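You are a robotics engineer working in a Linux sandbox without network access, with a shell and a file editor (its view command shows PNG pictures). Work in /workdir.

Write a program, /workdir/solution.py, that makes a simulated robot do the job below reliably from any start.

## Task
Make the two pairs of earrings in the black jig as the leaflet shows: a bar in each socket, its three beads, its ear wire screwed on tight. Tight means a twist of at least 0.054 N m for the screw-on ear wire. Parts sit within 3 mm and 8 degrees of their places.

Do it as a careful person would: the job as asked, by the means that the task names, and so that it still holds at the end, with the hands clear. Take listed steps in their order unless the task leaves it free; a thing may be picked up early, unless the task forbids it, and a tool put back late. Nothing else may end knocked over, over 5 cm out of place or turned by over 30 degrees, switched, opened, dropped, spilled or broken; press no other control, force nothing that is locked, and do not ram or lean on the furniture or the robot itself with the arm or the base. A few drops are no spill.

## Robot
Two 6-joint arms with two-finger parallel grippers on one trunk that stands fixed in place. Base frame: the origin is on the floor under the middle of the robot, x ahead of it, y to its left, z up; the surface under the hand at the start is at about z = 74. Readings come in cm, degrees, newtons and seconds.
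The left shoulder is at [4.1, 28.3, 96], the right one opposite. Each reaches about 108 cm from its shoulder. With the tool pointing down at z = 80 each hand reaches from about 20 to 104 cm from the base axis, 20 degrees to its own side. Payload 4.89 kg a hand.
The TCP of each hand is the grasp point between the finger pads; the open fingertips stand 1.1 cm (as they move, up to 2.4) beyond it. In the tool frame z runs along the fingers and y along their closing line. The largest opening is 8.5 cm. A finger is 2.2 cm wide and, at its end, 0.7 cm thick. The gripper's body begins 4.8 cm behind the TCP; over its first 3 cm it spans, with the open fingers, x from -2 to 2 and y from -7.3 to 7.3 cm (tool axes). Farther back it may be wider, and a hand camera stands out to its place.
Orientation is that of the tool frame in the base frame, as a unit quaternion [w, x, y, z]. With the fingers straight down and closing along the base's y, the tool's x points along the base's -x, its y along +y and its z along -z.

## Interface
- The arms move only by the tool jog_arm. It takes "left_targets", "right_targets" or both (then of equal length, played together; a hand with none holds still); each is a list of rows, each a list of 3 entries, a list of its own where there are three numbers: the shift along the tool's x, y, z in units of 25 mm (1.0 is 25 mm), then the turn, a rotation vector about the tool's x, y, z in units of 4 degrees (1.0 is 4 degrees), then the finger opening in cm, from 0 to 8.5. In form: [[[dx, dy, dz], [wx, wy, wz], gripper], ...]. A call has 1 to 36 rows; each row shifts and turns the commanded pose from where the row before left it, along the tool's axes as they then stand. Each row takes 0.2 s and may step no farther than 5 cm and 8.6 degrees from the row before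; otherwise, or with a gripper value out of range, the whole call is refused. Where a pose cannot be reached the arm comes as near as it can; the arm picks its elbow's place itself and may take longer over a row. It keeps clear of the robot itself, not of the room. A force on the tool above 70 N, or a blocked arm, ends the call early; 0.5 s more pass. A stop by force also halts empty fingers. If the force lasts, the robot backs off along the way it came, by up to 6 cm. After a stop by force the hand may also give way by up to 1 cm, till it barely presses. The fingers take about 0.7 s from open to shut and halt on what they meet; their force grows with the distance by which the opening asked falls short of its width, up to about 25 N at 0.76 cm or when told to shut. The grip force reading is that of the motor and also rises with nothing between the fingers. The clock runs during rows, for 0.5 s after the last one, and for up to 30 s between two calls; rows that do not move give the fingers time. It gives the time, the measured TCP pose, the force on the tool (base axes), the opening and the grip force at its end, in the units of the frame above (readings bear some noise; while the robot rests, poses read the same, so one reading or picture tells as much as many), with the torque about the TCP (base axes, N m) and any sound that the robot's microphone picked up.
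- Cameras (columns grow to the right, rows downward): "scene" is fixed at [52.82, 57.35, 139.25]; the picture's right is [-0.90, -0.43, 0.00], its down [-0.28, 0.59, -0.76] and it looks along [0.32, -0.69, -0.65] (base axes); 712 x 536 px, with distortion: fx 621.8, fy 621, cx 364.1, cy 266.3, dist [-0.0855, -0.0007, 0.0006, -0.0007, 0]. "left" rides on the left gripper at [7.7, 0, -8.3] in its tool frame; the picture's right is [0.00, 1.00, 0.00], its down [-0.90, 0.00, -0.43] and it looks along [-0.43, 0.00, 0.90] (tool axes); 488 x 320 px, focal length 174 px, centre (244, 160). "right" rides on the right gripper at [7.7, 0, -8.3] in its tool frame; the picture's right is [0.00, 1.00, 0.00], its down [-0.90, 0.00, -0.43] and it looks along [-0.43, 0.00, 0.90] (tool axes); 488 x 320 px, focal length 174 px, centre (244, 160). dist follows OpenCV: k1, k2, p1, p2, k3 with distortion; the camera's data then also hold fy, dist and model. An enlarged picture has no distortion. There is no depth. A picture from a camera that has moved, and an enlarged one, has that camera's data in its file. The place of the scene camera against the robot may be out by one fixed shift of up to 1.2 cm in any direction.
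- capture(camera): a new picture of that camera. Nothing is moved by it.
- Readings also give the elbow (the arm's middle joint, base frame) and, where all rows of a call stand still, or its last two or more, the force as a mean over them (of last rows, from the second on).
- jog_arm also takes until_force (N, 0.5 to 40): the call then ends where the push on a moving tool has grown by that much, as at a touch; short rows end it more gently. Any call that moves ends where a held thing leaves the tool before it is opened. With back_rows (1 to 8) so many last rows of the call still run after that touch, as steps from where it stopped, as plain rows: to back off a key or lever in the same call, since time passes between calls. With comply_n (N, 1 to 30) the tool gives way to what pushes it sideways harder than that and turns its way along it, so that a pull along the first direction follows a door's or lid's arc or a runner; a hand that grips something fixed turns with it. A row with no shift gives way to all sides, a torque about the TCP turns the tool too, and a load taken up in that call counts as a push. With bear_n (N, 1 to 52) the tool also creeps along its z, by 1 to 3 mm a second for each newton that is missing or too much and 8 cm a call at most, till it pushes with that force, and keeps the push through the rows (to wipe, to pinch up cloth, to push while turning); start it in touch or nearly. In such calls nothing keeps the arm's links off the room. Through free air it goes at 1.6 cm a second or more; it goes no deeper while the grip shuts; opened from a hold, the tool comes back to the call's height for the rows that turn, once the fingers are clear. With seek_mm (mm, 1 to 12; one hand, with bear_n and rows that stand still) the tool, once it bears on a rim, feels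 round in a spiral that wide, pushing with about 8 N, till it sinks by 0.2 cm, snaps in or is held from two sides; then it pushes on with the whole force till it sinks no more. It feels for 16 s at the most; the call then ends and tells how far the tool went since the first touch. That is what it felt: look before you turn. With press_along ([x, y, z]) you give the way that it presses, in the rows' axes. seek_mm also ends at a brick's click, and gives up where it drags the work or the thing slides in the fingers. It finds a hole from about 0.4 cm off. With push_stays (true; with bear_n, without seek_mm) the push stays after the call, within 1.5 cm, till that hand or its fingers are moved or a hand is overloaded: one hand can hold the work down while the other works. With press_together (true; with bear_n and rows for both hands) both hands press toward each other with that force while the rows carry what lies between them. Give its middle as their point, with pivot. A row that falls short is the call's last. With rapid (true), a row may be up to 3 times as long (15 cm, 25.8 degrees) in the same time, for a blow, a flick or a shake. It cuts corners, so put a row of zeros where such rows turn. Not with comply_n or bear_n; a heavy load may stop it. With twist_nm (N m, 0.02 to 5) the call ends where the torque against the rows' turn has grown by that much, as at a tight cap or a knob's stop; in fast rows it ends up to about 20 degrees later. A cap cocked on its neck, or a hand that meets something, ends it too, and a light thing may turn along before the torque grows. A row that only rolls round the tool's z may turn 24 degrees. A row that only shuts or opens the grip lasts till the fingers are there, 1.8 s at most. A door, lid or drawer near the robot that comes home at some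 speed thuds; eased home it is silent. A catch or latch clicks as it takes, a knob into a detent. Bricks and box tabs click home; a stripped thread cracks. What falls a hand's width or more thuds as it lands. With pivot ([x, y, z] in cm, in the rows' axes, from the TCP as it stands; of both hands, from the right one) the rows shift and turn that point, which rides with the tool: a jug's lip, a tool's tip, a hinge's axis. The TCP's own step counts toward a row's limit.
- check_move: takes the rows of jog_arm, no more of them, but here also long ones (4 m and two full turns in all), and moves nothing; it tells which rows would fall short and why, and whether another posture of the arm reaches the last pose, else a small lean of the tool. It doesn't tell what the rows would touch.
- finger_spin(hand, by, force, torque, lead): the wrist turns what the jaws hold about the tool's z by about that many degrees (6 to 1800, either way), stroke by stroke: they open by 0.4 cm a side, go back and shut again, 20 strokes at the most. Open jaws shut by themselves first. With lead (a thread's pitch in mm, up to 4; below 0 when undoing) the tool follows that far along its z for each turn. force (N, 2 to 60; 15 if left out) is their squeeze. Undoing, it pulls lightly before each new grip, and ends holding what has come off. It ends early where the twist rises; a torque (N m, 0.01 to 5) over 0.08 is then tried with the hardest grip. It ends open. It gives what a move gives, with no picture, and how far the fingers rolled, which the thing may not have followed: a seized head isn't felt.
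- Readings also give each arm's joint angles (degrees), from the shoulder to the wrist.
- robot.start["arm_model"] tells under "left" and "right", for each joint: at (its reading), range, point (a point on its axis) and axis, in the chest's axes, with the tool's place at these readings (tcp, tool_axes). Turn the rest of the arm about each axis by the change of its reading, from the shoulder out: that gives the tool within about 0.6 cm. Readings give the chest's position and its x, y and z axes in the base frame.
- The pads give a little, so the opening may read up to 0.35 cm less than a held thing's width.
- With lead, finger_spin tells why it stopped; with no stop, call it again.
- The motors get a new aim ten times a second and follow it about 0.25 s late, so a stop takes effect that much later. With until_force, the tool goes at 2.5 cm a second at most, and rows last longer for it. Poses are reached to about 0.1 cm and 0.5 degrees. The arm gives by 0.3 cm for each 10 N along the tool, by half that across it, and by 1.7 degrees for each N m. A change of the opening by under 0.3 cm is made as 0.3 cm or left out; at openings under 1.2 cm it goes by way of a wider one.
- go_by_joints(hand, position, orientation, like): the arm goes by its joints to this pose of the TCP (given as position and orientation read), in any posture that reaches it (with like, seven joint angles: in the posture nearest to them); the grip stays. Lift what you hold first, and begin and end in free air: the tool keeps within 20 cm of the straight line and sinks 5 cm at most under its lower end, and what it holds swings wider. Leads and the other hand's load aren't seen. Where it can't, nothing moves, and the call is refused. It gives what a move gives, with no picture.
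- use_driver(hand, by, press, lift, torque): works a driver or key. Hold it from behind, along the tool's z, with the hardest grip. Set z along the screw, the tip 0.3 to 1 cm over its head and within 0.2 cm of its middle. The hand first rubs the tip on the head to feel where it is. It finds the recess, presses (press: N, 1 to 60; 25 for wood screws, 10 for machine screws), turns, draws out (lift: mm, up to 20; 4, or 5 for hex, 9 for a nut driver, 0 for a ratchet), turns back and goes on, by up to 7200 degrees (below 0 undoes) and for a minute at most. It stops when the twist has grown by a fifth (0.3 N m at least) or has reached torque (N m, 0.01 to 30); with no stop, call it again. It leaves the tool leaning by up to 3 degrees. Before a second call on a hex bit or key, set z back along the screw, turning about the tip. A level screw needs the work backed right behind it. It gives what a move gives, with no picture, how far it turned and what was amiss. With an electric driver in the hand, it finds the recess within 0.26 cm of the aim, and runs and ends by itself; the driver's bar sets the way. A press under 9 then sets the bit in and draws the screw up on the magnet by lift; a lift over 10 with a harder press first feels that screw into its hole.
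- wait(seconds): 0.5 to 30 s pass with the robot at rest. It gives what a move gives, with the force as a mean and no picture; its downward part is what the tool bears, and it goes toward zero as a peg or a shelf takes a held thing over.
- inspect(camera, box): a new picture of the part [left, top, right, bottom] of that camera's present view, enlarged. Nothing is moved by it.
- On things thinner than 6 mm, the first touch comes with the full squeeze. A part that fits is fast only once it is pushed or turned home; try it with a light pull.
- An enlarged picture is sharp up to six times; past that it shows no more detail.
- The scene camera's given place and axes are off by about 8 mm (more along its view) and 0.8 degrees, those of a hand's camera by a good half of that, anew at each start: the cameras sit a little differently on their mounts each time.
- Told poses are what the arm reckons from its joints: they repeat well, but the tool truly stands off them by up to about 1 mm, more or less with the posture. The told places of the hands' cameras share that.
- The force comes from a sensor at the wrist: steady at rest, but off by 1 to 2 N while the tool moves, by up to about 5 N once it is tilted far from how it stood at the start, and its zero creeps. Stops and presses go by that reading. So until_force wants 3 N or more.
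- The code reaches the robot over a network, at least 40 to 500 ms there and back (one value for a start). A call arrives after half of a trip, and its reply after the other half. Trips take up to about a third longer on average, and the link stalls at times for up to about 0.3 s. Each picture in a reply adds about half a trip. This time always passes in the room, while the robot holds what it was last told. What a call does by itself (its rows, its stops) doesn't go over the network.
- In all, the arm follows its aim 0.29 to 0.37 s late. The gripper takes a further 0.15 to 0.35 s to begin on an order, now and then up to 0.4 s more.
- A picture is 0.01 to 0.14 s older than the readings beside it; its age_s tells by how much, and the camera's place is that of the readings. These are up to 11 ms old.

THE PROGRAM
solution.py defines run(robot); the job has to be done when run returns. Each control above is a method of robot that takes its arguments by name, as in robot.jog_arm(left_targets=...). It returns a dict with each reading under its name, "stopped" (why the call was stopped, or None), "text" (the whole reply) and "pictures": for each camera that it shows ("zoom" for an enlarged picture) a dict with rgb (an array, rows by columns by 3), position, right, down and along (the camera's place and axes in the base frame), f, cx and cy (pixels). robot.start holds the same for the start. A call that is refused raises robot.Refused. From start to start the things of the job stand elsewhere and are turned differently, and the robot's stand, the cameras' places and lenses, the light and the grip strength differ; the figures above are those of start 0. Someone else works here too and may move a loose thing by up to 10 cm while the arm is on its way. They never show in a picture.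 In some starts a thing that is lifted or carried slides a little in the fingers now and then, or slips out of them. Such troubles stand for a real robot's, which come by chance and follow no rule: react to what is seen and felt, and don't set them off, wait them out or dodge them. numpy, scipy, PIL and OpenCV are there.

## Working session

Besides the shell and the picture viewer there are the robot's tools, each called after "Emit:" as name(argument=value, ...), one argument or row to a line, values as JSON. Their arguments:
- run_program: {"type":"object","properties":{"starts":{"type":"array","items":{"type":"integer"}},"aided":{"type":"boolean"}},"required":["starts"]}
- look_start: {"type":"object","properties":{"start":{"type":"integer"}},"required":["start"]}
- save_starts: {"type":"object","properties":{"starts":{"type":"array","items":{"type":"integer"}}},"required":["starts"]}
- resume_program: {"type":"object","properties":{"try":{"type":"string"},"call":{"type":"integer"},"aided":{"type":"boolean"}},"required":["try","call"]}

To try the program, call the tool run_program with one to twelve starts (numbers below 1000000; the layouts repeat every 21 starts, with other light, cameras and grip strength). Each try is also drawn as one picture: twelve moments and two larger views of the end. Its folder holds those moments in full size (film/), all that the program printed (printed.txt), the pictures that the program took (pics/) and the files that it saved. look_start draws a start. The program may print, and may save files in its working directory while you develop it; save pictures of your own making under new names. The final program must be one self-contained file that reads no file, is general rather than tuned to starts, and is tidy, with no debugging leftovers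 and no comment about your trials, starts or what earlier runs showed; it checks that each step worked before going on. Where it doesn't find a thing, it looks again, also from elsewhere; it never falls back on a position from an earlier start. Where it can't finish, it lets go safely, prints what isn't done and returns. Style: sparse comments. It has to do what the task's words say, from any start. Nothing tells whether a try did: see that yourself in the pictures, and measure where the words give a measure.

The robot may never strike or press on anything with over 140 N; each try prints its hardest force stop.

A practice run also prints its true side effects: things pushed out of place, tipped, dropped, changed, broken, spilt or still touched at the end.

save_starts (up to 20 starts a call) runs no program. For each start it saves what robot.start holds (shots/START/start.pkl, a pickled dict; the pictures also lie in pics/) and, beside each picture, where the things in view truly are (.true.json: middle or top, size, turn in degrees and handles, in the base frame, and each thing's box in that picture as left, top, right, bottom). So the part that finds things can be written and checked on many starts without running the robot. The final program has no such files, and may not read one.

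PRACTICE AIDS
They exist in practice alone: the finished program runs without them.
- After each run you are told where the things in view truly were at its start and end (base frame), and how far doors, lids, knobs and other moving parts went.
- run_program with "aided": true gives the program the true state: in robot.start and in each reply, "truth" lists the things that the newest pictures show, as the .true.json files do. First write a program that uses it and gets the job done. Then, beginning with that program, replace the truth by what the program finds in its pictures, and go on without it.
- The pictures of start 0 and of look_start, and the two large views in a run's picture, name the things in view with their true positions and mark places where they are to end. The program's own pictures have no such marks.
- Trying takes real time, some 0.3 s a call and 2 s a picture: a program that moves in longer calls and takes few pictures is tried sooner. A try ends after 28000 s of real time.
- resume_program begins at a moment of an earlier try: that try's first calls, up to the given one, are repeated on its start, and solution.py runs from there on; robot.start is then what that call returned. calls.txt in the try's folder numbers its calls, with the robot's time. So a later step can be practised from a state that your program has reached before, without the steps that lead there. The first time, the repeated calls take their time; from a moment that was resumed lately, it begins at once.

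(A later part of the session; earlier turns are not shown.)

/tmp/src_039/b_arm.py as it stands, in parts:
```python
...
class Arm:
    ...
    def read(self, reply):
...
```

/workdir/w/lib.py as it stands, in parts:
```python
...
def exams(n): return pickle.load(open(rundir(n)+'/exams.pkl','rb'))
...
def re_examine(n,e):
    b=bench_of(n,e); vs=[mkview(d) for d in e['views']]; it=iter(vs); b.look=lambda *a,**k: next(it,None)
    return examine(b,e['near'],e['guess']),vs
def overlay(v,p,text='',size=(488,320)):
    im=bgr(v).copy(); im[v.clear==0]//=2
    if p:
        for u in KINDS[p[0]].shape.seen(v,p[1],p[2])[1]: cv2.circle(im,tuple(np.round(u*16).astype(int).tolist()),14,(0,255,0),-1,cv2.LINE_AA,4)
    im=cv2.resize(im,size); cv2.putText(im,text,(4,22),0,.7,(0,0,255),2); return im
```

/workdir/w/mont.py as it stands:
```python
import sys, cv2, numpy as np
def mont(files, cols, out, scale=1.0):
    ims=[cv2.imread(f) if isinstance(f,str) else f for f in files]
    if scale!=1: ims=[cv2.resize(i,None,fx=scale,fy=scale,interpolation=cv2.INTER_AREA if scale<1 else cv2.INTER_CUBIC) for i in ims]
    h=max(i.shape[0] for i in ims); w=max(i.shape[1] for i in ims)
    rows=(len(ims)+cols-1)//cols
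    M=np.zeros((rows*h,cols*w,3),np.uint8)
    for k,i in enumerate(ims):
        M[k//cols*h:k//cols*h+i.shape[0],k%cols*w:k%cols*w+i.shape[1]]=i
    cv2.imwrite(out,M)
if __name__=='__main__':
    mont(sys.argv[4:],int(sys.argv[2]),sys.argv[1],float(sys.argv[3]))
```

```bash
cd /workdir && cat src/h_plan.py src/j_screw.py src/k_run.py
```

```text
def leaning(point, in_tool, yaw, tilt):
    return Pose.holding(point, in_tool, yaw, tilt * heading(yaw))


def top_up(held):
    """A held bead with the end that faces the hand counted as its top."""
    return Part(held.name, held.centre, held.R @ turn([180 * (held.kind.either_way and held.R[2, 2] > 0), 0, 0]))


def erecting(held, point, yaw):
    """The pose in which the held part stands upright at the point."""
    axis = Pose(point, yaw).R @ held.R[:, 2]
    return Pose.holding(point, held.centre, yaw, unit(axis * [1, 1, 0]) * angle(axis, UP))


def place_of(step, socket):
    return np.array([0, SOCKETS[socket], STEPS[step][1]])


def slide(step):
    """How far a part goes down from where it meets the socket, or the bar's tip."""
    return (.55 if step == 0 else BAR_TIP + KINDS[STEPS[step][0][0]].shape.height(np.eye(3))) - STEPS[step][1]


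def crowding(room):
    return 5 * max(.55 - room, 0)


def placing(bench, arm, held, socket, near_yaw=None):
    """The best pose in which the held part sits in its place, as (cost, pose); None if there is none."""
    step, held = len(bench.stacks[socket]), top_up(held)
    seat, balls = place_of(step, socket), bench.balls(bench.stacks[socket])
    level = erecting(held, seat, 0)
    if norm(level.lean) > (56 if near_yaw is None else 60):
        return None
    # The bar's hexagon has to match the socket's, and the first bead's flats face along the row for the hand that will hold it.
    phase, period = ((0, 60), (22.5, 45), (0, 15))[min(step, 2)]
    first = phase - bearing(held.out_of(level).R[:, 0])
    best = None
    for yaw in first + np.arange(0, 360, period):
        pose = erecting(held, seat, yaw)
        if bench.allows(arm, pose) and arm.reaches(pose.moved((slide(step) + .9) * UP), LEAST_BEND - 3):
            pose, roll, bend, _ = arm.solve(pose)
            room = gap(pose, held.kind.width + 1.4, balls)
            cost = crowding(room) + abs(roll) / 400 + max(20 - bend, 0) / 15 + (norm(level.lean) / 45) ** 2 + max(-level.lean[0], 0) / 90
            cost += 0 if near_yaw is None else abs(pose.yaw - near_yaw) / 20
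            if room > .2 and (best is None or cost < best[0]):
                best = cost, pose
    return best


@dataclass
class Grasp:
    cost: float
    arm: Arm
    pose: Pose
    width: float
    opening: float
    seat: Pose = None


def holds_on(part):
    """Where the fingers can close on a part, as (point, yaws, width, how far off the pads' middle the point may be).

    All but the first only serve to lay it elsewhere."""
    kind, axis, both = part.kind, part.R[:, 2], np.array([0, 180])
    if axis[2] > (.995 if kind is BAR else .96):
        yield part.centre + 3 * axis * (kind is BAR), bearing(part.R[:, 0]) + np.array(kind.grips), kind.width, .8
        return
    if kind is BAR:
        for along, width in ((3, kind.width), (1.7, kind.width), (4, kind.width), (0, 1.4)):
            yield part.centre + along * axis, bearing(axis) + both, width, .8
    else:
        yield part.centre, bearing(axis) + both, kind.width, .8
    whole = part.points()
    pieces = [whole] if kind.either_way else [whole, whole[norm(whole - part.centre) < .9]]
    for points, yaw in product(pieces, bearing(axis) + np.arange(18, 170, 12)):
        depths = points @ heading(yaw + 90)
        a, b = points[depths > depths.max() - .03].mean(0), points[depths < depths.min() + .03].mean(0)
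        skew = abs((a - b) @ heading(yaw))
        if angle(unit(a - b), heading(yaw + 90)) < 24 and skew < 1.3:
            yield np.r_[(a + b)[:2] / 2, min(a[2], b[2])], yaw + both, np.ptp(depths), .92 - skew / 2
    if kind is WIRE:
        yield part.centre + part.R @ (.475, 0, 1.9), bearing(axis) + both, 1.05, .8


def grasps(bench, part, point, yaws, width, leeway):
    """The ways to close the fingers on that point, as (least cost, Grasp), the handiest first."""
    floor = floor_at(part.centre)
    floor = max(floor + np.clip(part.centre[2] - part.kind.shape.height(part.R) - floor, -.15, .15), floor_at(point) - .15)
    tip, ways = FINGERTIP - max(width - 1.3, 0) ** 2 / 30, []
    for tilt, edge, depth in product((0, 6, 12, 20, 28, 36, 45, 52), (0, .62 * leeway, leeway), (.6, .45, .32, .2, .08)):
        lean = np.radians(tilt)
        low = point[2] - floor - depth * np.cos(lean) - (1.1 - edge) * np.sin(lean)
        if low > .13 and (part.R[2, 2] > .96 or depth > .15):
            cost = (tilt / 45) ** 2 + tilt / 90 + .9 * edge + .3 / (depth + .1) * (.6 - depth)
            ways += [(cost + .3 * (side > 0 < tilt), side * tilt, (side * edge, 0, tip - depth))
                     for side in ((1, -1) if tilt or edge else (1,))]
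    balls, outline = bench.balls([part]), part.points()[::3]
    balls, outline = balls[apart(balls[:, :3], part.centre) < 26], np.c_[outline, np.zeros(len(outline))]
    for least, tilt, in_tool in sorted(ways):
        for arm, yaw in product(bench.arms, yaws):
            pose = leaning(point, in_tool, yaw, tilt)
            if not arm.reaches(pose.moved(hover_height(part) * UP), LEAST_BEND - 3):
                continue
            if not part.kind.either_way and gap(pose, width + .3, outline) < (.13 if part.kind is WIRE else .05):
                continue
            room, opening = max((min(gap(pose, width + slack, balls), slack / 1.8), width + slack) for slack in (1.3, .9, .5))
            room = min(room, gap(pose, width, balls) + .03)
            tips = corners(np.array([(-1.1, -opening / 2 - .7, tip), (1.1, opening / 2 + .7, tip)])) @ pose.R.T + pose.p
            if room > .06 and (tips[:, 2] > floor_at(tips) - .05).all() and bench.allows(arm, pose):
                pose, roll, bend, _ = arm.solve(pose)
                cost = least + crowding(room) + abs(roll) / 400 + max(20 - bend, 0) / 15 + apart(point, arm.base) / 40 - 1.2
                yield least, Grasp(cost, arm, pose, width, max(opening, 1.3))


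def hover_height(part):
    return 3.6 if part.kind in (BAR, WIRE) and part.R[2, 2] > .9 else 2.6


def standing_tilt(held):
    """The hand's tilt at which a held bar can be stood on the tray, where it rights itself; None if there is none."""
    needed = erecting(held, UP, 0).lean[0]
    pose = leaning((0, 0, TRAY + .55), held.centre, 0, np.clip(needed, -54, 54))
    return pose.lean[0] if held.kind is BAR and abs(needed) < 66 and (pose.p + pose.R @ CAMERA)[2] > TRAY + 2.5 else None


def plan(bench, part, socket, tried):
    """The best grasp from which the part can go straight to its place, or else any that can lay it elsewhere."""
    direct, any_way, known = None, None, {}
    for rank, hold in enumerate(holds_on(part)):
        for least, grasp in grasps(bench, part, *hold):
            if direct and (rank or least + .3 > direct.cost):
                return direct
            if rank and any_way and least > any_way.cost:
                break
            failures = sum(apart(grasp.pose.p, old.p) < 1.5 and abs(wrap(grasp.pose.yaw - old.yaw, 180)) < 20 for old in tried)
            if failures > 1:
                continue
            held = part.into(grasp.pose)
            grasp.cost += 2 * failures + bool(rank) + 2 * (part.kind is WIRE and grasp.width < WIRE.width)
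            grasp.cost += 4 * (part.kind is BAR and standing_tilt(held) is None)
            if any_way is None or grasp.cost < any_way.cost:
                any_way = grasp
            head_hidden = part.kind is BAR and held.centre[0] + .62 * (held.centre[2] - FINGERTIP) < 1.35
            if rank or head_hidden or direct and grasp.cost > direct.cost:
                continue
            key = grasp.arm, *np.round(top_up(held).R[:, 2], 1), part.kind is BAR and round(bearing(held.R[:, 0]) % 60 / 4)
            if key not in known:
                known[key] = placing(bench, grasp.arm, held, socket)
            if known[key] and (direct is None or grasp.cost + known[key][0] < direct.cost):
                direct = replace(grasp, cost=grasp.cost + known[key][0], seat=known[key][1])
    return direct or any_way


def dragging(bench, part):
    """The arm, the pose and the way by which shut fingertips can draw a hemmed-in part into the open."""
    balls, own = bench.balls([part]), part.balls()[:, None]
    balls = balls[apart(balls[:, :3], part.centre) < 26]

    def room(by):
        return min((norm(own[..., :3] + by - balls[:, :3]) - own[..., 3] - balls[:, 3]).min(), 1.2)

    way = max(1.8 * heading(np.arange(0, 360, 15)), key=lambda way: room(.2 * way) + room(.5 * way) + room(way))
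    top, options = part.centre + (part.kind.shape.height(part.R) - .1) * UP, []
    for arm, yaw, (tilt, edge) in product(bench.arms, range(0, 360, 15), ((0, 0), (0, .7), (0, -.7), (12, .9), (24, .9))):
        pose = leaning(top, (edge, 0, FINGERTIP), yaw, tilt)
        clear = min(gap(pose, 0, balls), gap(pose.moved(way), 0, balls))
        if clear > .05 and all(bench.allows(arm, pose.moved(by)) for by in (way, 2 * UP)):
            pose, roll, _, _ = arm.solve(pose)
            cost = crowding(clear + .3) + tilt / 12 + abs(edge) + abs(roll) / 400 + apart(top, arm.base) / 80
            options.append((cost - abs(pose.R[:, 0] @ way) / 6, arm, pose))
    if not options:
        raise LookupError(f'the {part.name} cannot be grasped')
    return *min(options, key=lambda option: option[0])[1:], way


def laying(bench, arm, held, tilt):
    """A pose that puts the held part on a free patch of the tray: a bar upright if it can, else the top toward the robot."""
    balls = bench.balls()
    toward_robot = bearing(bench.arms[0].base + bench.arms[1].base)
    options = []
    for lean in (standing_tilt(held), tilt, 0):
        for x, y, yaw in product((-7, -9.5, -12), np.arange(-9, 10, 3), range(0, 360, 20)) if lean is not None else ():
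            part = held.out_of(leaning((x, y, 0), held.centre, yaw, lean))
            part.centre[2] = TRAY + part.kind.shape.height(part.R)
            pose = leaning(part.centre, held.centre, yaw, lean)
            if bench.allows(arm, pose):
                room = min(gap(pose, arm.opening + 1.6, balls) + 1.5, (apart(balls[:, :3], part.centre) - balls[:, 3]).min(), 4.5)
                astray = abs(wrap(bearing(part.R[:, 2]) - toward_robot)) / 60 * (part.R[2, 2] < .9)
                if room > 1.7:
                    options.append((room - astray - abs(arm.solve(pose)[1]) / 200 - abs(y) / 30, pose))
        if options:
            return max(options, key=lambda option: option[0])[1]
    raise Trouble('there is nowhere to lay the part')


def bracing(socket, yaw=0):
    return leaning((0, SOCKETS[socket], STEPS[1][1]), (.2, 0, 1.8), yaw, 57)


def turning(socket, yaw, lean):
    return Pose.holding((0, SOCKETS[socket], STEPS[4][1]), (0, 0, FINGERTIP - .5), yaw, lean)


def roles(bench, socket):
    """The arm that turns the ear wire, the lean that it needs to reach it, and the arm that holds the bar."""
    options = []
    for arm, lean in product(bench.arms, np.arange(0, 6, .5)):
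        pose = turning(socket, bearing(-arm.base), lean * arm.outward(place_of(4, socket)))
        if arm.reaches(pose, LEAST_BEND) and bench.allows(bench.other(arm), bracing(socket)):
            options.append((lean - min(arm.solve(pose)[2], 40) / 100 + (arm.base[0] < bench.other(arm).base[0] - 30), arm, pose.lean))
    if not options:
        raise LookupError('the arms do not reach the earring')
    _, arm, lean = min(options, key=lambda option: option[0])
    return arm, lean, bench.other(arm)


def brace(bench, arm, socket):
    """Takes the first bead by its flats, since the socket alone would let the earring spin."""
    pose, bead = bracing(socket), bench.stacks[socket][1]
    arm.grip = 3
    bench.travel(arm, pose.moved([-3.5, 0, 1]))
    score, seen = recheck(arm, bead, BEAD.standing)
    if score < .35:
        raise Trouble('the first bead is not in its place')
    pose = arm.solve(pose.moved((seen.centre - bead.centre) * [0, .5, 0]))[0]
    arm.go(pose.moved([-1.5, 0, 0]), pose, settle=1)
    arm.trim(pose.p)
    arm.set_grip(0)
    note('brace', arm.name, arm.opening, arm.force, arm.squeeze, round(bearing(seen.R[:, 0])), quiet=True)  #DBG
    if not 1.3 < arm.opening < 1.7:
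        raise Trouble('the fingers did not close on the first bead')


def take_cap(bench, arm, socket, lean):
    """Brings the open fingers down round the ear wire's cap, with room in the wrist for half a turn."""
    wire = bench.stacks[socket][-1]

    def pose():
        yaw = bearing(wire.R[:, 0])
        level, roll, _, _ = arm.solve(turning(socket, yaw, lean))
        return turning(socket, level.yaw - roll + np.clip(wrap(roll - 97, 180) + 97, 25, 169), lean)

    arm.grip = 2.7
    bench.travel(arm, arm.within_reach(pose().moved(5 * UP)))
    score, seen = recheck(arm, wire, WIRE.standing)
    if score < .42:
        raise Trouble('the ear wire is not on its bar')
    wire.R = upright(seen.R)
    goal = pose()
    arm.go(arm.within_reach(goal.moved(3.4 * UP)), goal.moved(1.2 * UP), settle=1)
    arm.trim(goal.p + 1.2 * UP)
    if arm.feel(-1.2 * UP, step=.3):
        raise Trouble('a finger met the ear wire')


def rolling(arm, by, rate):
    count = int(abs(by) / rate) + 1
    return [((0, 0, 0), (0, 0, by / count), arm.grip)] * count


def seated(arm, zero, twist):
    """Turns on in small steps; tells whether the ear wire stands up to that twist."""
    for _ in range(5):
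        note('  twist', round(arm.twist - zero, 3), arm.opening, round(arm.pose.yaw), arm.reply['stopped'] and arm.reply['stopped'][:17], quiet=True)  #DBG
        if not arm.reply['stopped'] and arm.twist - zero > (twist if arm.opening < 1.3 else TIGHT):
            return True
        arm.jog(rolling(arm, 5.5, 3) + arm.still(2))
    return False


def screw(arm, quick_strokes):
    """Turns the ear wire in half turns, which keep its hook between the pads, till it is tight."""
    for stroke in range(22):
        zero, end = arm.twist, arm.pose.yaw - 180
        arm.set_grip(0)
        if not 1 < arm.opening < 1.5:
            raise Trouble('the fingers are not on the cap')
        twist = np.clip(.006 * arm.squeeze, 1.5 * TIGHT, 3 * TIGHT)
        while arm.pose.yaw > end + 4:
            ran = arm.jog(rolling(arm, arm.pose.yaw - end, 21 if stroke < quick_strokes else 6) + arm.still(2), twist_nm=twist)
            note('  stroke', stroke, ran, round(arm.twist - zero, 3), round(zero, 2), arm.opening, arm.force, quiet=True)  #DBG
            if (not ran or arm.twist - zero > twist) and seated(arm, zero, twist):
                note('tight', stroke, round(end + 180 - arm.pose.yaw), round(arm.twist - zero, 3), arm.opening, 't', arm.reply['time_s'])  #DBG
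                return
            if arm.opening > 1.5 or not arm.reaches(arm.pose, 0):
                raise Trouble('the cap slips in the fingers')
        arm.grip = 2.7
        if not arm.jog(arm.still() + rolling(arm, -180, 23) + arm.still(2)):
            raise Trouble('the hand was stopped while screwing')
    raise Trouble('the ear wire does not get tight')


def tighten(bench, socket, quick_strokes):
    arm, lean, helper = roles(bench, socket)
    wire = bench.stacks[socket][-1]
    bench.park(arm)
    hook = None
    try:
        brace(bench, helper, socket)
        take_cap(bench, arm, socket, lean)
        hook = bearing(wire.R[:, 0]) - arm.pose.yaw
        screw(arm, quick_strokes)
    finally:
        if arm.p[2] < 9:
            arm.set_grip(2.7)
            arm.go(arm.within_reach(arm.pose.moved(6 * UP)))
        if hook is not None:
            wire.R = turn([0, 0, arm.pose.yaw + hook])
            # Screwing has dragged the bar to the end of its play in the socket.
            helper.go(helper.solve(bracing(socket, 7).moved(helper.p - bracing(socket).p))[0], settle=1)
        if apart(helper.p, wire.centre) < 3:
            helper.set_grip(3)
            helper.go(helper.pose.moved([-3.5, 0, 1]))
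    return arm


def finish(bench, socket, quick_strokes):
    try:
        if confirm(bench, tighten(bench, socket, quick_strokes), socket):
            bench.tight.add(socket)
    except Trouble:
        note('TROUBLE tighten', socket, _tb.format_exc()[-120:])  #DBG
        relocate(bench)
        confirm(bench, bench.nearest_arm(np.zeros(3)), socket)


def withdraw(bench):
    """Lays down what is still held and takes both hands clear."""
    for arm in sorted(bench.arms, key=lambda arm: -arm.p[2]):
        try:
            if arm.load:
                lay_down(bench, arm, 0)
            bench.park(arm)
        except (Trouble, arm.robot.Refused):
            arm.load = None
            arm.set_grip(3)
            arm.shift(-8 * arm.R[:, 2], until_force=10)


def assemble(bench):
    """Takes the leaflet's steps in order, going back where a part is found to have left its place."""
    for _ in range(32):
        unfinished = [socket for socket in range(len(SOCKETS)) if socket not in bench.tight]
        unfinished = [socket for socket in unfinished if socket in ONLY]  #DBG
        if not unfinished:
            return
        socket = min(unfinished, key=lambda socket: min(len(bench.stacks[socket]), len(STEPS) - 1))
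        fresh = len(bench.stacks[socket]) < len(STEPS)
        try:
            if fresh:
                add_part(bench, socket)
            if len(bench.stacks[socket]) == len(STEPS):
                finish(bench, socket, FREE_STROKES if fresh else 0)
        except Trouble:
            note('TROUBLE outer', _tb.format_exc()[-400:])  #DBG
            withdraw(bench)
    raise LookupError('too many tries failed')


def undone(bench):
    for socket in range(len(SOCKETS)):
        if not bench or socket not in bench.tight:
            parts = [names[socket] for names, _ in STEPS[len(bench.stacks[socket]) if bench else 0:]]
            yield f'earring {socket + 1}: ' + ', '.join(parts + ['tightening'])


def run(robot):
    bench = None
    try:
        jig = find_jig(robot)
        bench = Bench([Arm(robot, name, jig) for name in ('left', 'right')])
        for arm in bench.arms:
            calibrate(bench, arm)
        locate_leaflet(bench)
        survey(bench)
        survey(bench, np.zeros(3))
        note('survey', 'missing', missing(bench), 't', bench.arms[0].reply['time_s'])  #DBG
        assemble(bench)
    except (Trouble, LookupError, robot.Refused) as trouble:
        note(_tb.format_exc()[-700:])  #DBG
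        print(f'Stopped because {trouble}. Not done:', '; '.join(undone(bench)))
    if bench:
        withdraw(bench)
```

```bash
cd /workdir && cat src/i_handle.py; cat dev/wrap.py; cat w/lib.py; cat w/t_ex3.py; cat w/mkex2.py; cat w/t_rand.py
```

```text
def near_turns(part):
    """The part's own turn, and those that a slight roll about its axis would give."""
    rolls = range(-20, 21, 10) if part.kind in (WIRE, BAR) else range(-18, 25, 6) if part.kind is BEAD else [0]
    return [part.R @ turn([0, 0, roll]) for roll in rolls]


def span(part):
    """The middle and the width of a picture that shows the whole part."""
    return part.centre + part.R[:, 2] * {BAR: 1.5, WIRE: 1}.get(part.kind, 0), 8 if part.kind in (BAR, WIRE) else 5.5


def recheck(arm, part, turns=None, others=(), radius=.4, view=None, slack=IN_PLACE):
    """Looks at a part where it should be; gives a score and the part as seen."""
    view = view or arm.inspect(*span(part))
    score, centre, R = fit_part(part.kind, [view], part.centre, radius, slack, None, turns or near_turns(part), others, .06)
    note('  re', part.name, round(score, 2), centre - part.centre, round(angle(R[:, 2], part.R[:, 2])), part=(part.name, part.centre, part.R), found=(centre, R), quiet=True)  #DBG
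    return score, Part(part.name, centre, R, True)


def holds(arm):
    return arm.opening > .03


def review_load(arm, leeway=.27):
    """Sees how the part lies in the fingers; tells whether it is there, and has not slid too far to be placed."""
    part = arm.load.out_of(arm.pose)
    cocks = (-10, 0, 10) if part.kind in (RONDELLE, BEAD) else (0,)
    others = [turn(arm.R @ [cock, pitch, 0]) @ R for cock, pitch, R in product(cocks, range(-32, 33, 8), near_turns(part))]
    score, seen = recheck(arm, part, others=others * (part.kind is not BAR), radius=.9, slack=arm.R @ IN_FINGERS)
    note('held', round(score, 2), seen.into(arm.pose).centre - arm.load.centre, np.degrees(seen.into(arm.pose).R[:2, 2] - arm.load.R[:2, 2]), quiet=True)  #DBG
    if score > .42:
        arm.load = seen.into(arm.pose)
    return score > .42 and norm(seen.centre - part.centre) < leeway and angle(seen.R[:, 2], part.R[:, 2]) < 17


def pick(bench, part, grasp):
    arm = grasp.arm
    bench.park(bench.other(arm))
    arm.grip = grasp.opening
    bench.travel(arm, grasp.pose.moved(hover_height(part) * UP))
    score, seen = recheck(arm, part)
    part.seen = False
    if score < .8 * part.kind.sure:
        raise Trouble(f'the {part.name} is not where it was')
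    goal, part.centre = grasp.pose.moved(seen.centre - part.centre), seen.centre
    arm.go(goal.moved(1.4 * UP), settle=1)
    arm.trim(goal.p + 1.4 * UP)
    if arm.feel((goal.p[2] - arm.p[2]) * UP, step=.25):
        blocked = arm.p[2] > goal.p[2] + .3
        arm.shift((hover_height(part) if blocked else .12) * UP)
        if blocked:
            raise Trouble(f'a finger met something on its way to the {part.name}')
    arm.set_grip(0)
    note('grip', part.name, arm.name, arm.opening, arm.p - goal.p, quiet=True)  #DBG
    least = .7 * grasp.width - .03 if grasp.seat else .03
    if not least < arm.opening < grasp.width + .22 or apart(arm.p, goal.p) > .3:
        arm.set_grip(grasp.opening)
        arm.shift(hover_height(part) * UP)
        raise Trouble(f'the fingers did not close on the {part.name}')
    bench.loose.remove(part)
    arm.load = part.into(arm.pose)
    arm.load.centre[1] = part.into(goal).centre[1]
    arm.load.centre[2] -= .1 * part.kind.either_way
    balls = bench.balls()
    arm.go(arm.pose.moved(max([hover_height(part) * UP, *ring(1.3, hover_height(part), 8)], key=lambda lift: sum(
        min(gap(arm.pose.moved(share * lift), arm.opening, balls, arm.load), .3) for share in (.3, .6, 1)))))


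def drag(bench, part):
    arm, pose, way = dragging(bench, part)
    bench.park(bench.other(arm))
    arm.grip = 0
    bench.travel(arm, pose.moved(2 * UP))
    arm.trim(pose.p + 2 * UP)
    if arm.feel(-2.4 * UP, 3):
        note('drag', part.name, arm.name, arm.p - pose.p, way, arm.force)  #DBG
        arm.shift(way, .3, bear_n=4)
        note('dragged', arm.p - pose.p, arm.force, arm.reply['stopped'])  #DBG
        part.centre = part.centre + way / 2
    part.seen = False
    arm.shift(2.5 * UP)
    arm.grip = 3


def let_go(arm):
    """Opens, draws back along the fingers, and gives the part as it was left."""
    part, width, arm.load = arm.load.out_of(arm.pose), arm.opening, None
    if part.kind is WIRE:
        # The hook's end may rest on a finger's edge, which would drag it along in opening.
        arm.set_grip(width + .35)
        arm.shift(-.6 * arm.R[:, 2] * [1, 1, 0])
    arm.set_grip(width + (1.6 if part.kind is WIRE else 1.3))
    back = arm.pose.moved(-1.5 * arm.R[:, 2])
    top = max(part.balls()[:, 2].max(), BAR_TIP if on_jig(part.centre) else TABLE)
    arm.go(back, arm.within_reach(back.at_height(max(back.p[2] + .5, top + FINGERTIP + .7))), settle=1)
    return part


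def lay_down(bench, arm, tilt):
    pose = laying(bench, arm, arm.load, tilt)
    bench.travel(arm, pose.moved(2.5 * UP))
    arm.shift(-1.5 * UP)
    arm.feel(-1.5 * UP)
    bench.loose.append(let_go(arm))


def sight_target(bench, arm, socket, slack=IN_PLACE):
    """A score, and how far from its due place this camera sees the socket or the top of its stack."""
    stack, mouth = bench.stacks[socket], np.array([0, SOCKETS[socket], 0])
    for part in stack[:-3:-1]:
        view = arm.inspect(*span(part))
        view.hide(arm.load.out_of(arm.pose).points(), 2)
        score, seen = recheck(arm, part, view=view, slack=slack)
        if score > .5 or part is stack[-2:][0]:
            return score, seen.centre - part.centre
    score, centre, _ = fit_shape(SOCKET, [arm.inspect(mouth, 5.5)], mouth, .4, [np.eye(3)], IN_PLACE, None, 8 * np.eye(3))
    note('  socket', round(score, 2), centre - mouth, quiet=True)  #DBG
    return score, centre - mouth


def has_caught(bench, arm, socket):
    """Lifts the ear wire a little; if the beads come along it is on the thread, and is set down again."""
    first, before = sight_target(bench, arm, socket, LIFTED)
    z0 = arm.p[2]  #DBG
    arm.shift(.4 * UP)
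    second, after = sight_target(bench, arm, socket, LIFTED)
    note('caught?', round(first, 2), round(second, 2), round(after[2] - before[2], 2), 'of', round(arm.p[2] - z0, 2), 'lean', round(norm(arm.pose.lean)))  #DBG
    caught = after[2] - before[2] > .17 or min(first, second) < .35
    if caught:
        arm.feel(-.8 * UP, 4, .08)
    return caught


def push_home(bench, arm, socket, seat):
    """Lowers the held part gently, and more firmly once it is on the bar; tells whether it may be let go."""
    way = slide(len(bench.stacks[socket]))
    touched, entered = arm.feel(-1.1 * UP, 4, .08), way - (.7 if way > 1 else .35)
    for force, step in ((6, .25), (10, .1)):
        short = arm.p[2] - seat.p[2]
        note('  push', touched, round(short, 2), arm.force, quiet=True)  #DBG
        if short > .3 and (short < entered or not touched):
            touched = arm.feel(-(short + .8) * UP, force, step)
    short = arm.p[2] - seat.p[2]
    note('push', arm.load.name, touched, round(short, 2), (arm.p - seat.p)[:2], arm.force, quiet=touched and abs(short) < .2 and arm.load.kind is not WIRE)  #DBG
    if not holds(arm):
        raise Trouble('the part left the fingers')
    if arm.load.kind is WIRE:
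        return touched and 0 < short < .23 or has_caught(bench, arm, socket)
    if touched and abs(short) < (.3 if way > 1 else .23):
        return True
    place = arm.load.out_of(seat).centre
    return short < entered and review_load(arm) and apart(arm.load.out_of(arm.pose).centre, place) < .3


def insert(bench, arm, socket, seat, leeway):
    """Takes the held part to its place and pushes it home; tells whether it was left there."""
    step = len(bench.stacks[socket])
    bench.travel(arm, seat.moved((slide(step) + .9) * UP))
    for ahead, aside in ((0, 0), (1, 0), (-1, 0), (0, 1), (0, -1), (1.7, 0), (-1.7, 0)):
        found = review_load(arm, leeway) and placing(bench, arm, arm.load, socket, arm.pose.yaw)
        score, offset = sight_target(bench, arm, socket)
        bench.in_doubt = score < .4
        if bench.in_doubt or not found:
            return False
        # A leaning hand holds an ear wire a little nearer than it seems.
        seat = found[1].moved(offset + found[1].lean / 900 * (arm.load.kind is WIRE))
        nudge = (.07 if step == 0 else .12) * (ahead * heading(seat.yaw) + aside * heading(seat.yaw + 90))
        start = seat.moved(nudge + (slide(step) + .3) * UP)
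        if angle(start.R[:, 2], arm.R[:, 2]) > 4:
            arm.go(start.moved(.6 * UP))
        arm.go(start, settle=1)
        arm.trim(start.p)
        if push_home(bench, arm, socket, seat):
            part = let_go(arm)
            bench.stacks[socket].append(Part(part.name, place_of(step, socket), upright(part.R)))
            return True
        arm.shift((start.p[2] + .6 - arm.p[2]) * UP)
    bench.in_doubt = True
    return False


def confirm(bench, arm, socket):
    """Checks that the stack's top part sits in its place, from another side too if in doubt; else takes it off the list."""
    top = bench.stacks[socket][-1]
    askew = attitudes([10, 20], range(0, 360, 45), top.kind.spins[::2]) if top.kind is BAR else ()
    for yaw in (None, 0, 60, -60):
        view = arm.inspect(*span(top)) if yaw is None else bench.look(arm, *span(top), 17, yaw, 25, 10)
        if view:
            score, seen = recheck(arm, top, top.kind.standing, askew, view=view)
            if score > .78 * top.kind.sure and norm(seen.centre - top.centre) < .25 and seen.R[2, 2] > .99:
                top.R = upright(seen.R)
                return True
    bench.stacks[socket].pop()
    return False


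def look_again(bench, part):
    """Brings the list up to date where the part was last; tells whether it is still there."""
    if part not in bench.loose:
        bench.loose.append(part)
    found = examine(bench, part.centre, part.name)
    bench.loose.remove(part)
    register(bench, found)
    return found and found.name == part.name


def supply(bench, name, socket, tried):
    """A loose part of that name, seen from close; one that has failed again and again comes last."""
    place = np.array([0, SOCKETS[socket], 0])
    for _ in range(8):
        if name not in [part.name for part in bench.loose]:
            survey(bench, place, thorough=True)
        choice = [part for part in bench.loose if part.name == name]
        if not choice:
            break
        part = min(choice, key=lambda part: (sum(apart(part.centre, pose.p) < 2.5 for pose in tried) // 3,
                                             norm(part.centre - place - (0, 3 * place[1], 0))))
        if part.seen:
            return part
        if not look_again(bench, part):
            note('not there', name, part.centre)  #DBG
            survey(bench, part.centre)
    raise LookupError(f'no {name} is to be found')


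def add_part(bench, socket):
    step, tried, leeway = len(bench.stacks[socket]), [], .27
    name, place = STEPS[step][0][socket], place_of(step, socket)
    for _ in range(14):
        part = supply(bench, name, socket, tried)
        grasp = plan(bench, part, socket, tried)
        if grasp is None:
            drag(bench, part)
            continue
        arm, tilt = grasp.arm, grasp.pose.lean @ heading(grasp.pose.yaw)
        note('plan', name, socket, arm.name, part.centre, f'lies {angle(part.R[:, 2], UP):.0f} tilt {tilt:.0f}', part.into(grasp.pose).centre, grasp.opening, f'{grasp.cost:.1f}', grasp.seat and (round(grasp.seat.yaw), round(norm(grasp.seat.lean))), 't', arm.reply['time_s'], quiet=bool(grasp.seat))  #DBG
        try:
            pick(bench, part, grasp)
            if grasp.seat and insert(bench, arm, socket, grasp.seat, leeway):
                if confirm(bench, arm, socket):
                    return
                raise Trouble(f'the {name} did not stay in its place')
            note('LAY DOWN', name, socket)  #DBG
            lay_down(bench, arm, tilt)
            leeway += .07 * bool(grasp.seat)
            if bench.in_doubt:
                relocate(bench)
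                bench.in_doubt = False
                if bench.stacks[socket] and not confirm(bench, arm, socket):
                    return
        except Trouble:
            note('TROUBLE', name, socket, _tb.format_exc().splitlines()[-1], arm.reply['stopped'], arm.opening)  #DBG
            tried.append(grasp.pose)
            if arm.load:
                arm.set_grip(0)
                if holds(arm):
                    lay_down(bench, arm, tilt)
            arm.load, hand = None, arm.p
            if name in missing(bench) and apart(hand, place) < 4:  # it may have dropped into its place
                bench.stacks[socket].append(Part(name, place, np.eye(3)))
                if confirm(bench, arm, socket):
                    return
            if name in missing(bench) and apart(hand, part.centre) < 8:
                look_again(bench, part)
            survey(bench, hand)
    raise LookupError(f'the {name} would not go into its place')


import pickle as _pk, time as _tm, traceback as _tb
class _Rec:
    def __init__(s, robot):
        s.r, s.start, s.Refused, s.log = robot, robot.start, robot.Refused, []
        s.add('start', {}, robot.start)
    def add(s, name, kw, reply):
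        d = dict(reply, real=_tm.time())
        d['pictures'] = {k: dict(p, rgb=cv2.imencode('.png', np.asarray(p['rgb']), [cv2.IMWRITE_PNG_COMPRESSION, 1])[1]) for k, p in (reply.get('pictures') or {}).items()}
        s.log.append((name, kw, d))
    def tag(s, *a, **k):
        s.log.append(('tag', k, a))
    def __getattr__(s, name):
        def call(**kw):
            reply = getattr(s.r, name)(**kw)
            s.add(name, kw, reply)
            s.last = reply
            return reply
        return call
_NOTES = []
def note(*a, quiet=False, **k):
    text = ' '.join(str(x) for x in a)
    n = sum(l[0] != 'tag' for l in REC.log) - 1 if hasattr(REC, 'add') else REC.i - 1
    REC.tag(*[x if isinstance(x, (str, int, float, np.ndarray)) else str(x) for x in a], **k)
    _NOTES.append(f'{n} {text}')
    if not quiet or not hasattr(REC, 'add'): print(n, text)
_run = run
def run(robot):
    global REC
    np.set_printoptions(precision=2, suppress=True, linewidth=200)
    REC = _Rec(robot)
    t0 = _tm.time()
    try:
        _run(REC)
    except Exception:
        print(_tb.format_exc()[-1500:])
    finally:
        open('notes.txt', 'w').write('\n'.join(_NOTES) + '\n')
        _pk.dump(REC.log, open('log.pkl', 'wb'))
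        print('calls', sum(l[0] != 'tag' for l in REC.log), 'real', round(_tm.time() - t0), 'cpu', round(_tm.process_time()))
import pickle,sys,time,glob,json,os
sys.path.insert(0,'/workdir/w')
from mont import mont
for _f in sorted(glob.glob('/workdir/src/*.py')): exec(compile(open(_f).read(),_f,'exec'))
SILVER=('bar','rondelle','wire')
def note(*a,**k): pass
np.set_printoptions(precision=2,suppress=True,linewidth=200)
def rundir(n): return glob.glob(f'/workdir/runs/{n:03d}_*' if isinstance(n,int) else f'/workdir/runs/{n[0]:03d}_start{n[1]}')[0]
def dec(reply):
    d=dict(reply); d['pictures']={k:dict(p,rgb=cv2.imdecode(p['rgb'],1)) for k,p in reply['pictures'].items()}; return d
def load(n): return pickle.load(open(rundir(n)+'/log.pkl','rb'))
def tagged(n):
    "(tag args, tag kw, View, last pose reply) for each picture"
    cal={};tag=None;last=None;out=[]
    for name,kw,r in load(n):
        if name=='tag':
            tag=(r,kw)
            if 'origin' in kw: cal[r[1]]=(Frame(kw['origin'],kw['yaw']),kw['fix'])
        elif name in('inspect',):
            if kw['camera'] in cal:
                v=View(dec(r)['pictures']['zoom'],*cal[kw['camera']]); v.frame=cal[kw['camera']][0]; v.truth=r.get('truth'); v.cam=kw['camera']; v.reply=last
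                out.append((tag[0],tag[1],v))
        else: last=r
    return out
def bgr(v): return np.ascontiguousarray(v.rgb[...,::-1])
def groups(runs):
    "close looks grouped per spot"
    out=[]
    for n in runs:
        key=None
        for t,k,v in tagged(n):
            if t[0]!='close': continue
            if 'spot' not in k:
                nm=k['thing']['name']; k['spot']=(v.frame.local(k['thing']['centre']),1,'silver' if 'rond' in nm else nm.split()[1])
            kk=tuple(k['spot'][0])
            if kk!=key: out.append(dict(run=n,spot=k['spot'],thing=k['thing'],views=[])); key=kk
            out[-1]['views'].append(v)
    return out
def draw(shape,v,c,R,size=2.4,out=280,text=''):
    u0=v.pixel(c+R@(shape.points.max(0)+shape.points.min(0))/2); k=out/(size*v.scale(c))
    M=np.array([[k,0,out/2-k*u0[0]],[0,k,out/2-k*u0[1]]]); im=cv2.warpAffine(bgr(v),M,(out,out),flags=cv2.INTER_CUBIC)
    for u in shape.seen(v,c,R)[1]: cv2.circle(im,tuple(np.round((M@np.r_[u,1])*16).astype(int).tolist()),14,(0,255,0),-1,cv2.LINE_AA,4)
    cv2.putText(im,text,(2,14),0,.5,(0,0,255),1); return im
class Stub:
    def __init__(s,start): s.start=start
_starts={}
def bench_of(n,st):
    if n not in _starts:
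        _starts[n]=pickle.load(open(f'/workdir/shots/{n[1]%21}/start.pkl','rb'))
        f=rundir(n)+'/start.pkl'
        if not os.path.exists(f): pickle.dump({k:v for k,v in load(n)[0][2].items() if k!='pictures'},open(f,'wb'))
        _starts[n]=pickle.load(open(f,'rb'))
    P=lambda p:p and Part(p[0],np.array(p[1]),np.array(p[2]),p[3]); arms=[]
    for name,(o,yaw,fix,grip,ld) in zip(('left','right'),st['arms']):
        a=Arm(Stub(_starts[n]),name,Frame(o,yaw)); a.fix,a.grip,a.load=np.array(fix),grip,P(ld); arms.append(a)
    b=Bench(arms); b.loose=[P(p) for p in st['loose']]; b.stacks=[[P(p) for p in s] for s in st['stacks']]; b.tight=set(st['tight']); return b
def states(n):
    f=rundir(n)+'/states.pkl'
    if not os.path.exists(f): pickle.dump([l[1]['state'] for l in load(n) if l[0]=='tag' and 'state' in l[1]],open(f,'wb'))
    return pickle.load(open(f,'rb'))
def ex_views(g):
    vs=[]; J=Frame(*g['cal'][:2])
    for i,cam,p,r in g['pics']:
        v=View(dict(p,rgb=cv2.imdecode(p['rgb'],1)),J,g['cal'][2]); w,x,y,z=r[cam+'_orientation']; R=J.R.T@Rotation.from_quat([x,y,z,w]).as_matrix()
        for box,side in product(hand_boxes(r[cam+'_opening'])[:3],(1,-1)): v.hide(corners(box)*[1,side,1]@R.T+J.local(r[cam+'_position']),2)
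        vs.append(v)
    return vs
def exams(n): return pickle.load(open(rundir(n)+'/exams.pkl','rb'))
def mkview(d):
    if not d: return None
    v=View.__new__(View); v.rgb=cv2.imdecode(d['rgb'],1); v.clear=cv2.imdecode(d['clear'],0); v.f,v.centre,v.p,v.R=d['f'],d['centre'],d['p'],d['R']; v.call=d['call']
    v.image=cv2.GaussianBlur(v.rgb.astype(np.float32),(0,0),.9); return v
def re_examine(n,e):
    b=bench_of(n,e); vs=[mkview(d) for d in e['views']]; it=iter(vs); b.look=lambda *a,**k: next(it,None)
    return examine(b,e['near'],e['guess']),vs
def overlay(v,p,text='',size=(488,320)):
    im=bgr(v).copy(); im[v.clear==0]//=2
    if p:
        for u in KINDS[p[0]].shape.seen(v,p[1],p[2])[1]: cv2.circle(im,tuple(np.round(u*16).astype(int).tolist()),14,(0,255,0),-1,cv2.LINE_AA,4)
    im=cv2.resize(im,size); cv2.putText(im,text,(4,22),0,.7,(0,0,255),2); return im
# re-run examine on the recorded views; prints the scores and the differences
exec(open('/workdir/w/lib.py').read())
for a in sys.argv[1:]:
    n=tuple(map(int,a.split('_')))
    for e in exams(n):
        if e['guess'] in HUES and e['got'] and e['got'][0] in HUES: continue
        notes=[]
        def note(*a,**k): notes.append(f'{a[1][:4]} {a[2]:.2f}/{a[4]}')
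        t=time.time(); p,vs=re_examine(n,e); old=e['got']
        same=(p is None)==(old is None) and (p is None or p.name==old[0] and norm(p.centre-old[1])<.15)
        print(a,e['call'],e['guess'],e['near'][:2].round(1),'SAME' if same else 'DIFF',old and old[0],'->',p and (p.name,p.centre.round(1).tolist()),'|',' '.join(notes),f'{time.time()-t:.0f}s',flush=True)
# mkex2.py 38_1 ... : records every examine call (state, near, guess, views) into the run's exams.pkl
import sys,pickle,io,contextlib,cv2,numpy as np; sys.path.insert(0,'/workdir/w')
import replay as rp
def state(b):
    P=lambda p:p and (p.name,p.centre.tolist(),p.R.tolist(),p.seen)
    return dict(arms=[(a.jig.origin.tolist(),float(a.jig.yaw),a.fix.tolist(),float(a.grip),P(a.load)) for a in b.arms],loose=[P(p) for p in b.loose],stacks=[[P(p) for p in s] for s in b.stacks],tight=sorted(b.tight))
for a in sys.argv[1:]:
    r=tuple(map(int,a.split('_'))); g={}; f=rp.rundir(r)+'/solution.py'
    exec(compile(open(f).read(),f,'exec'),g); R=rp.Replay(r); g['REC']=R; out=[]
    ex=g['examine']
    def spy(bench,near,guess=None):
        rec=dict(state(bench),call=R.i-1,near=np.array(near),guess=guess,views=[]); look=bench.look
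        def lk(*a,**k):
            v=look(*a,**k)
            rec['views'].append(v and dict(rgb=cv2.imencode('.png',v.rgb)[1],clear=cv2.imencode('.png',v.clear)[1],f=v.f,centre=v.centre,p=v.p,R=v.R,call=R.i-1))
            return v
        bench.look=lk
        try: p=ex(bench,near,guess)
        finally: del bench.look
        rec['got']=p and (p.name,p.centre.copy(),p.R.copy()); out.append(rec); return p
    g['examine']=spy
    with contextlib.redirect_stdout(io.StringIO()):
        try: g['_run'](R)
        except BaseException as e: pass
    pickle.dump(out,open(rp.rundir(r)+'/exams.pkl','wb')); print(a,len(out),R.i,len(R.log),flush=True)
# random lying/standing parts near obstacles: how often is there no grasp?
exec(open('/workdir/w/lib.py').read())
rng=np.random.default_rng(int(sys.argv[2])); name=sys.argv[1]; kind=KINDS[name]; res=[]
B=[bench_of((32,s),states((32,s))[-1]) for s in (1,3,11,12,19)]
step=[i for i,(n,_) in enumerate(STEPS) if name in n][0]
for b in B: b.loose=[]; b.stacks=[s[:step] for s in b.stacks]
while len(res)<int(sys.argv[3]):
    b=B[len(res)%len(B)]
    if name=='wire': R=turn([0,0,rng.uniform(0,360)])@turn([0,90,0])@turn([0,0,rng.choice([75,-75])])
    elif name=='rondelle': R=turn([0,0,rng.uniform(0,360)])@turn([0,rng.choice([0,0,90]),0])
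    else: R=turn([0,0,rng.uniform(0,360)])@turn([0,rng.choice([0,25,57,90]),0])
    c=np.array([rng.uniform(-21,10),rng.uniform(-30,30),0]); c[2]=floor_at(c)+kind.shape.height(R)
    if floor_at(c)==JIG_TOP: continue
    p=Part(name,c,R); pts=kind.shape.points@R.T+c
    d=(apart(pts[::4,None],b.fixed[:,:3])-b.fixed[:,3]+.05).min()
    if not 0<d<.4 or len(set(floor_at(pts)))>1: continue
    b.loose=[p]; g=plan(b,p,1,[]); res.append(0 if g is None else 1 if g.seat is None else 2)
    if g is None:
        try: a,q,w=dragging(b,p); d=(a.name,round(q.yaw),q.lean,p.into(q).centre,w)
        except LookupError: d=None
        print(len(res)%len(B),c,R[:,2],R[:,0],d)
print(name,np.bincount(res))
```

```bash
cd /workdir && (python3 w/mkex2.py 39_60 39_49 39_54 > /tmp/mkex.log 2>&1 &) ; timeout 500 python3 w/t_ex3.py 38_27 38_15 2>&1 | cut -c1-220 | tail -40; cat /tmp/mkex.log
```

```text
38_27 43 None [-14.2 -25.3] SAME rondelle -> ('rondelle', [-14.0, -25.1, -1.3]) | rond 0.96/0 0s
38_27 49 None [-13.7 -11.8] SAME wire -> ('wire', [-13.3, -11.9, -1.1]) | rond 0.69/88 wire 0.78/89 3s
38_27 53 None [-12.5  -2.9] SAME rondelle -> ('rondelle', [-12.2, -2.8, -1.3]) | rond 0.74/0 wire 0.50/0 rond 0.84/13 3s
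38_27 61 None [-15.3  -7.2] SAME wire -> ('wire', [-14.9, -7.2, -1.1]) | rond 0.60/52 wire 0.73/91 3s
38_27 65 None [-16.4 -15.9] SAME wire -> ('wire', [-15.9, -16.0, -1.1]) | rond 0.64/91 wire 0.79/88 3s
38_27 73 None [  1.7 -10.8] SAME wire -> ('wire', [1.6, -10.7, -1.1]) | rond 0.64/91 wire 0.82/88 3s
38_27 88 None [-8.4 21.2] SAME rondelle -> ('rondelle', [-8.2, 20.9, -1.3]) | rond 0.83/0 0s
38_27 92 None [-1.6 28.5] SAME rondelle -> ('rondelle', [-1.5, 28.6, -2.1]) | rond 0.95/0 0s
38_27 96 bar [ 5.5 18.1] SAME bar -> ('bar', [5.4, 18.1, -1.2]) | bar 0.75/0 2s
38_27 114 bar [ 5.5 13.5] SAME bar -> ('bar', [5.5, 13.5, -1.1]) | bar 0.75/0 2s
38_27 126 bar [ 5.5 13.5] DIFF None -> ('bar', [5.2, 13.6, -1.0]) | bar 0.61/0 rond 0.51/0 wire 0.58/0 bar 0.41/114 bar 0.73/17 17s
38_27 163 bar [  5.5 -13.5] SAME bar -> ('bar', [5.5, -13.5, -1.2]) | bar 0.73/0 2s
38_27 181 bar [  5.5 -18.1] SAME bar -> ('bar', [5.6, -18.1, -1.1]) | bar 0.76/0 2s
38_27 201 None [-2.4 -9.2] SAME None -> None | bead 0.32/97 bar 0.53/93 rond 0.49/90 wire 0.58/91 bar 0.57/93 bead 0.30/91 bar 0.49/90 rond 0.51/93 wire 0.56/87 bar 0.50/95 66s
38_27 211 None [  2.7 -16. ] SAME wire -> ('wire', [3.0, -16.6, -1.1]) | bar 0.40/87 rond 0.61/90 wire 0.73/88 5s
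38_27 215 None [  4.7 -12.9] SAME None -> None | bar 0.37/12 rond 0.66/0 wire 0.61/0 bar 0.45/126 bar 0.36/0 rond 0.67/0 wire 0.43/0 bar 0.39/104 32s
38_27 223 None [  6.  -13.5] SAME None -> None | bar 0.29/0 rond 0.62/0 wire 0.51/0 bar 0.35/117 15s
38_27 231 None [  6.  -18.1] SAME None -> None | bar 0.40/97 rond 0.68/0 wire 0.49/0 bar 0.32/119 19s
38_27 239 None [  4.7 -17.6] SAME None -> None | bar 0.39/0 rond 0.69/0 wire 0.54/0 bar 0.38/117 20s
38_27 247 None [ 1.9 -9.1] SAME None -> None | bead 0.16/0 bar 0.41/92 rond 0.52/86 wire 0.40/0 bar 0.45/91 40s
38_27 254 None [ 5.5 12.9] DIFF None -> ('bar', [5.2, 13.7, -1.0]) | bar 0.67/12 2s
38_27 258 None [ 4.7 14.1] DIFF wire -> ('bar', [4.8, 13.8, -0.9]) | bar 0.51/13 rond 0.47/0 wire 0.59/64 bar 0.55/117 bar 0.67/94 23s
38_27 266 None [ 4.6 17.6] DIFF rondelle -> None | bar 0.39/0 rond 0.78/25 wire 0.59/0 bar 0.37/106 22s
38_27 270 None [2.2 9. ] DIFF wire -> ('bar', [1.4, 7.6, 0.3]) | bead 0.22/87 bar 0.44/90 rond 0.43/94 wire 0.60/74 bar 0.40/104 bead 0.12/0 bar 0.79/91 26s
38_27 285 None [  5.9 -17.7] SAME None -> None | bar 0.42/92 rond 0.68/0 wire 0.59/0 bar 0.42/87 bar 0.36/0 rond 0.70/0 wire 0.55/89 bar 0.40/102 44s
38_27 293 None [  5.8 -18.9] SAME None -> None | bar 0.31/0 rond 0.61/0 wire 0.50/0 bar 0.38/114 23s
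38_27 349 None [  6.1 -18.9] SAME None -> None | bar 0.41/13 rond 0.66/0 wire 0.53/0 bar 0.39/120 22s
38_27 367 None [  6.2 -13.3] SAME None -> None | bar 0.31/0 rond 0.65/0 wire 0.54/0 bar 0.30/116 bar 0.38/0 rond 0.67/0 wire 0.50/0 bar 0.29/112 50s
38_27 375 None [  5.8 -18.6] SAME None -> None | bar 0.26/0 rond 0.66/0 wire 0.51/0 bar 0.37/118 25s
38_27 388 None [ 1.4 15.6] SAME None -> None | bar 0.40/97 rond 0.40/91 wire 0.43/71 bar 0.39/95 24s
39_60 21 262 262
39_49 53 1065 1065
39_54 23 391 391
```

```bash
cd /workdir && cat > w/t_show.py <<'EOF'
# t_show.py 38_27:270,258 ... : re-run examine and overlay the result
exec(open('/workdir/w/lib.py').read())
ims=[]
for a in sys.argv[1:]:
    r,cs=a.split(':'); n=tuple(map(int,r.split('_'))); cs=list(map(int,cs.split(',')))
    for e in exams(n):
        if e['call'] in cs:
            notes=[]
            def note(*a,**k): notes.append(f'{a[1][:4]} {a[2]:.2f}/{a[4]}')
            p,vs=re_examine(n,e); print(r,e['call'],e['near'],p and (p.name,p.centre),' '.join(notes))
            ims+=[overlay(v,p and (p.name,p.centre,p.R),f'{r} {v.call}') for v in vs[:2] if v]
while len(ims)%4: ims.append(ims[0]*0)
cv2.imwrite('/workdir/w/m1.png',np.vstack([np.hstack(ims[i:i+4]) for i in range(0,len(ims),4)]))
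EOF
python3 w/t_show.py 38_27:126,258,270,254
```

```text
38_27 126 [ 5.46 13.51 -1.12] ('bar', array([ 5.24, 13.64, -1.  ])) bar 0.61/0 rond 0.51/0 wire 0.58/0 bar 0.41/114 bar 0.73/17
38_27 254 [ 5.5  12.9  -1.08] ('bar', array([ 5.24, 13.7 , -1.03])) bar 0.67/12
38_27 258 [ 4.7  14.1  -1.08] ('bar', array([ 4.76, 13.83, -0.91])) bar 0.51/13 rond 0.47/0 wire 0.59/64 bar 0.55/117 bar 0.67/94
38_27 270 [2.2 9.  0.2] ('bar', array([1.37, 7.62, 0.28])) bead 0.22/87 bar 0.44/90 rond 0.43/94 wire 0.60/74 bar 0.40/104 bead 0.12/0 bar 0.79/91
```

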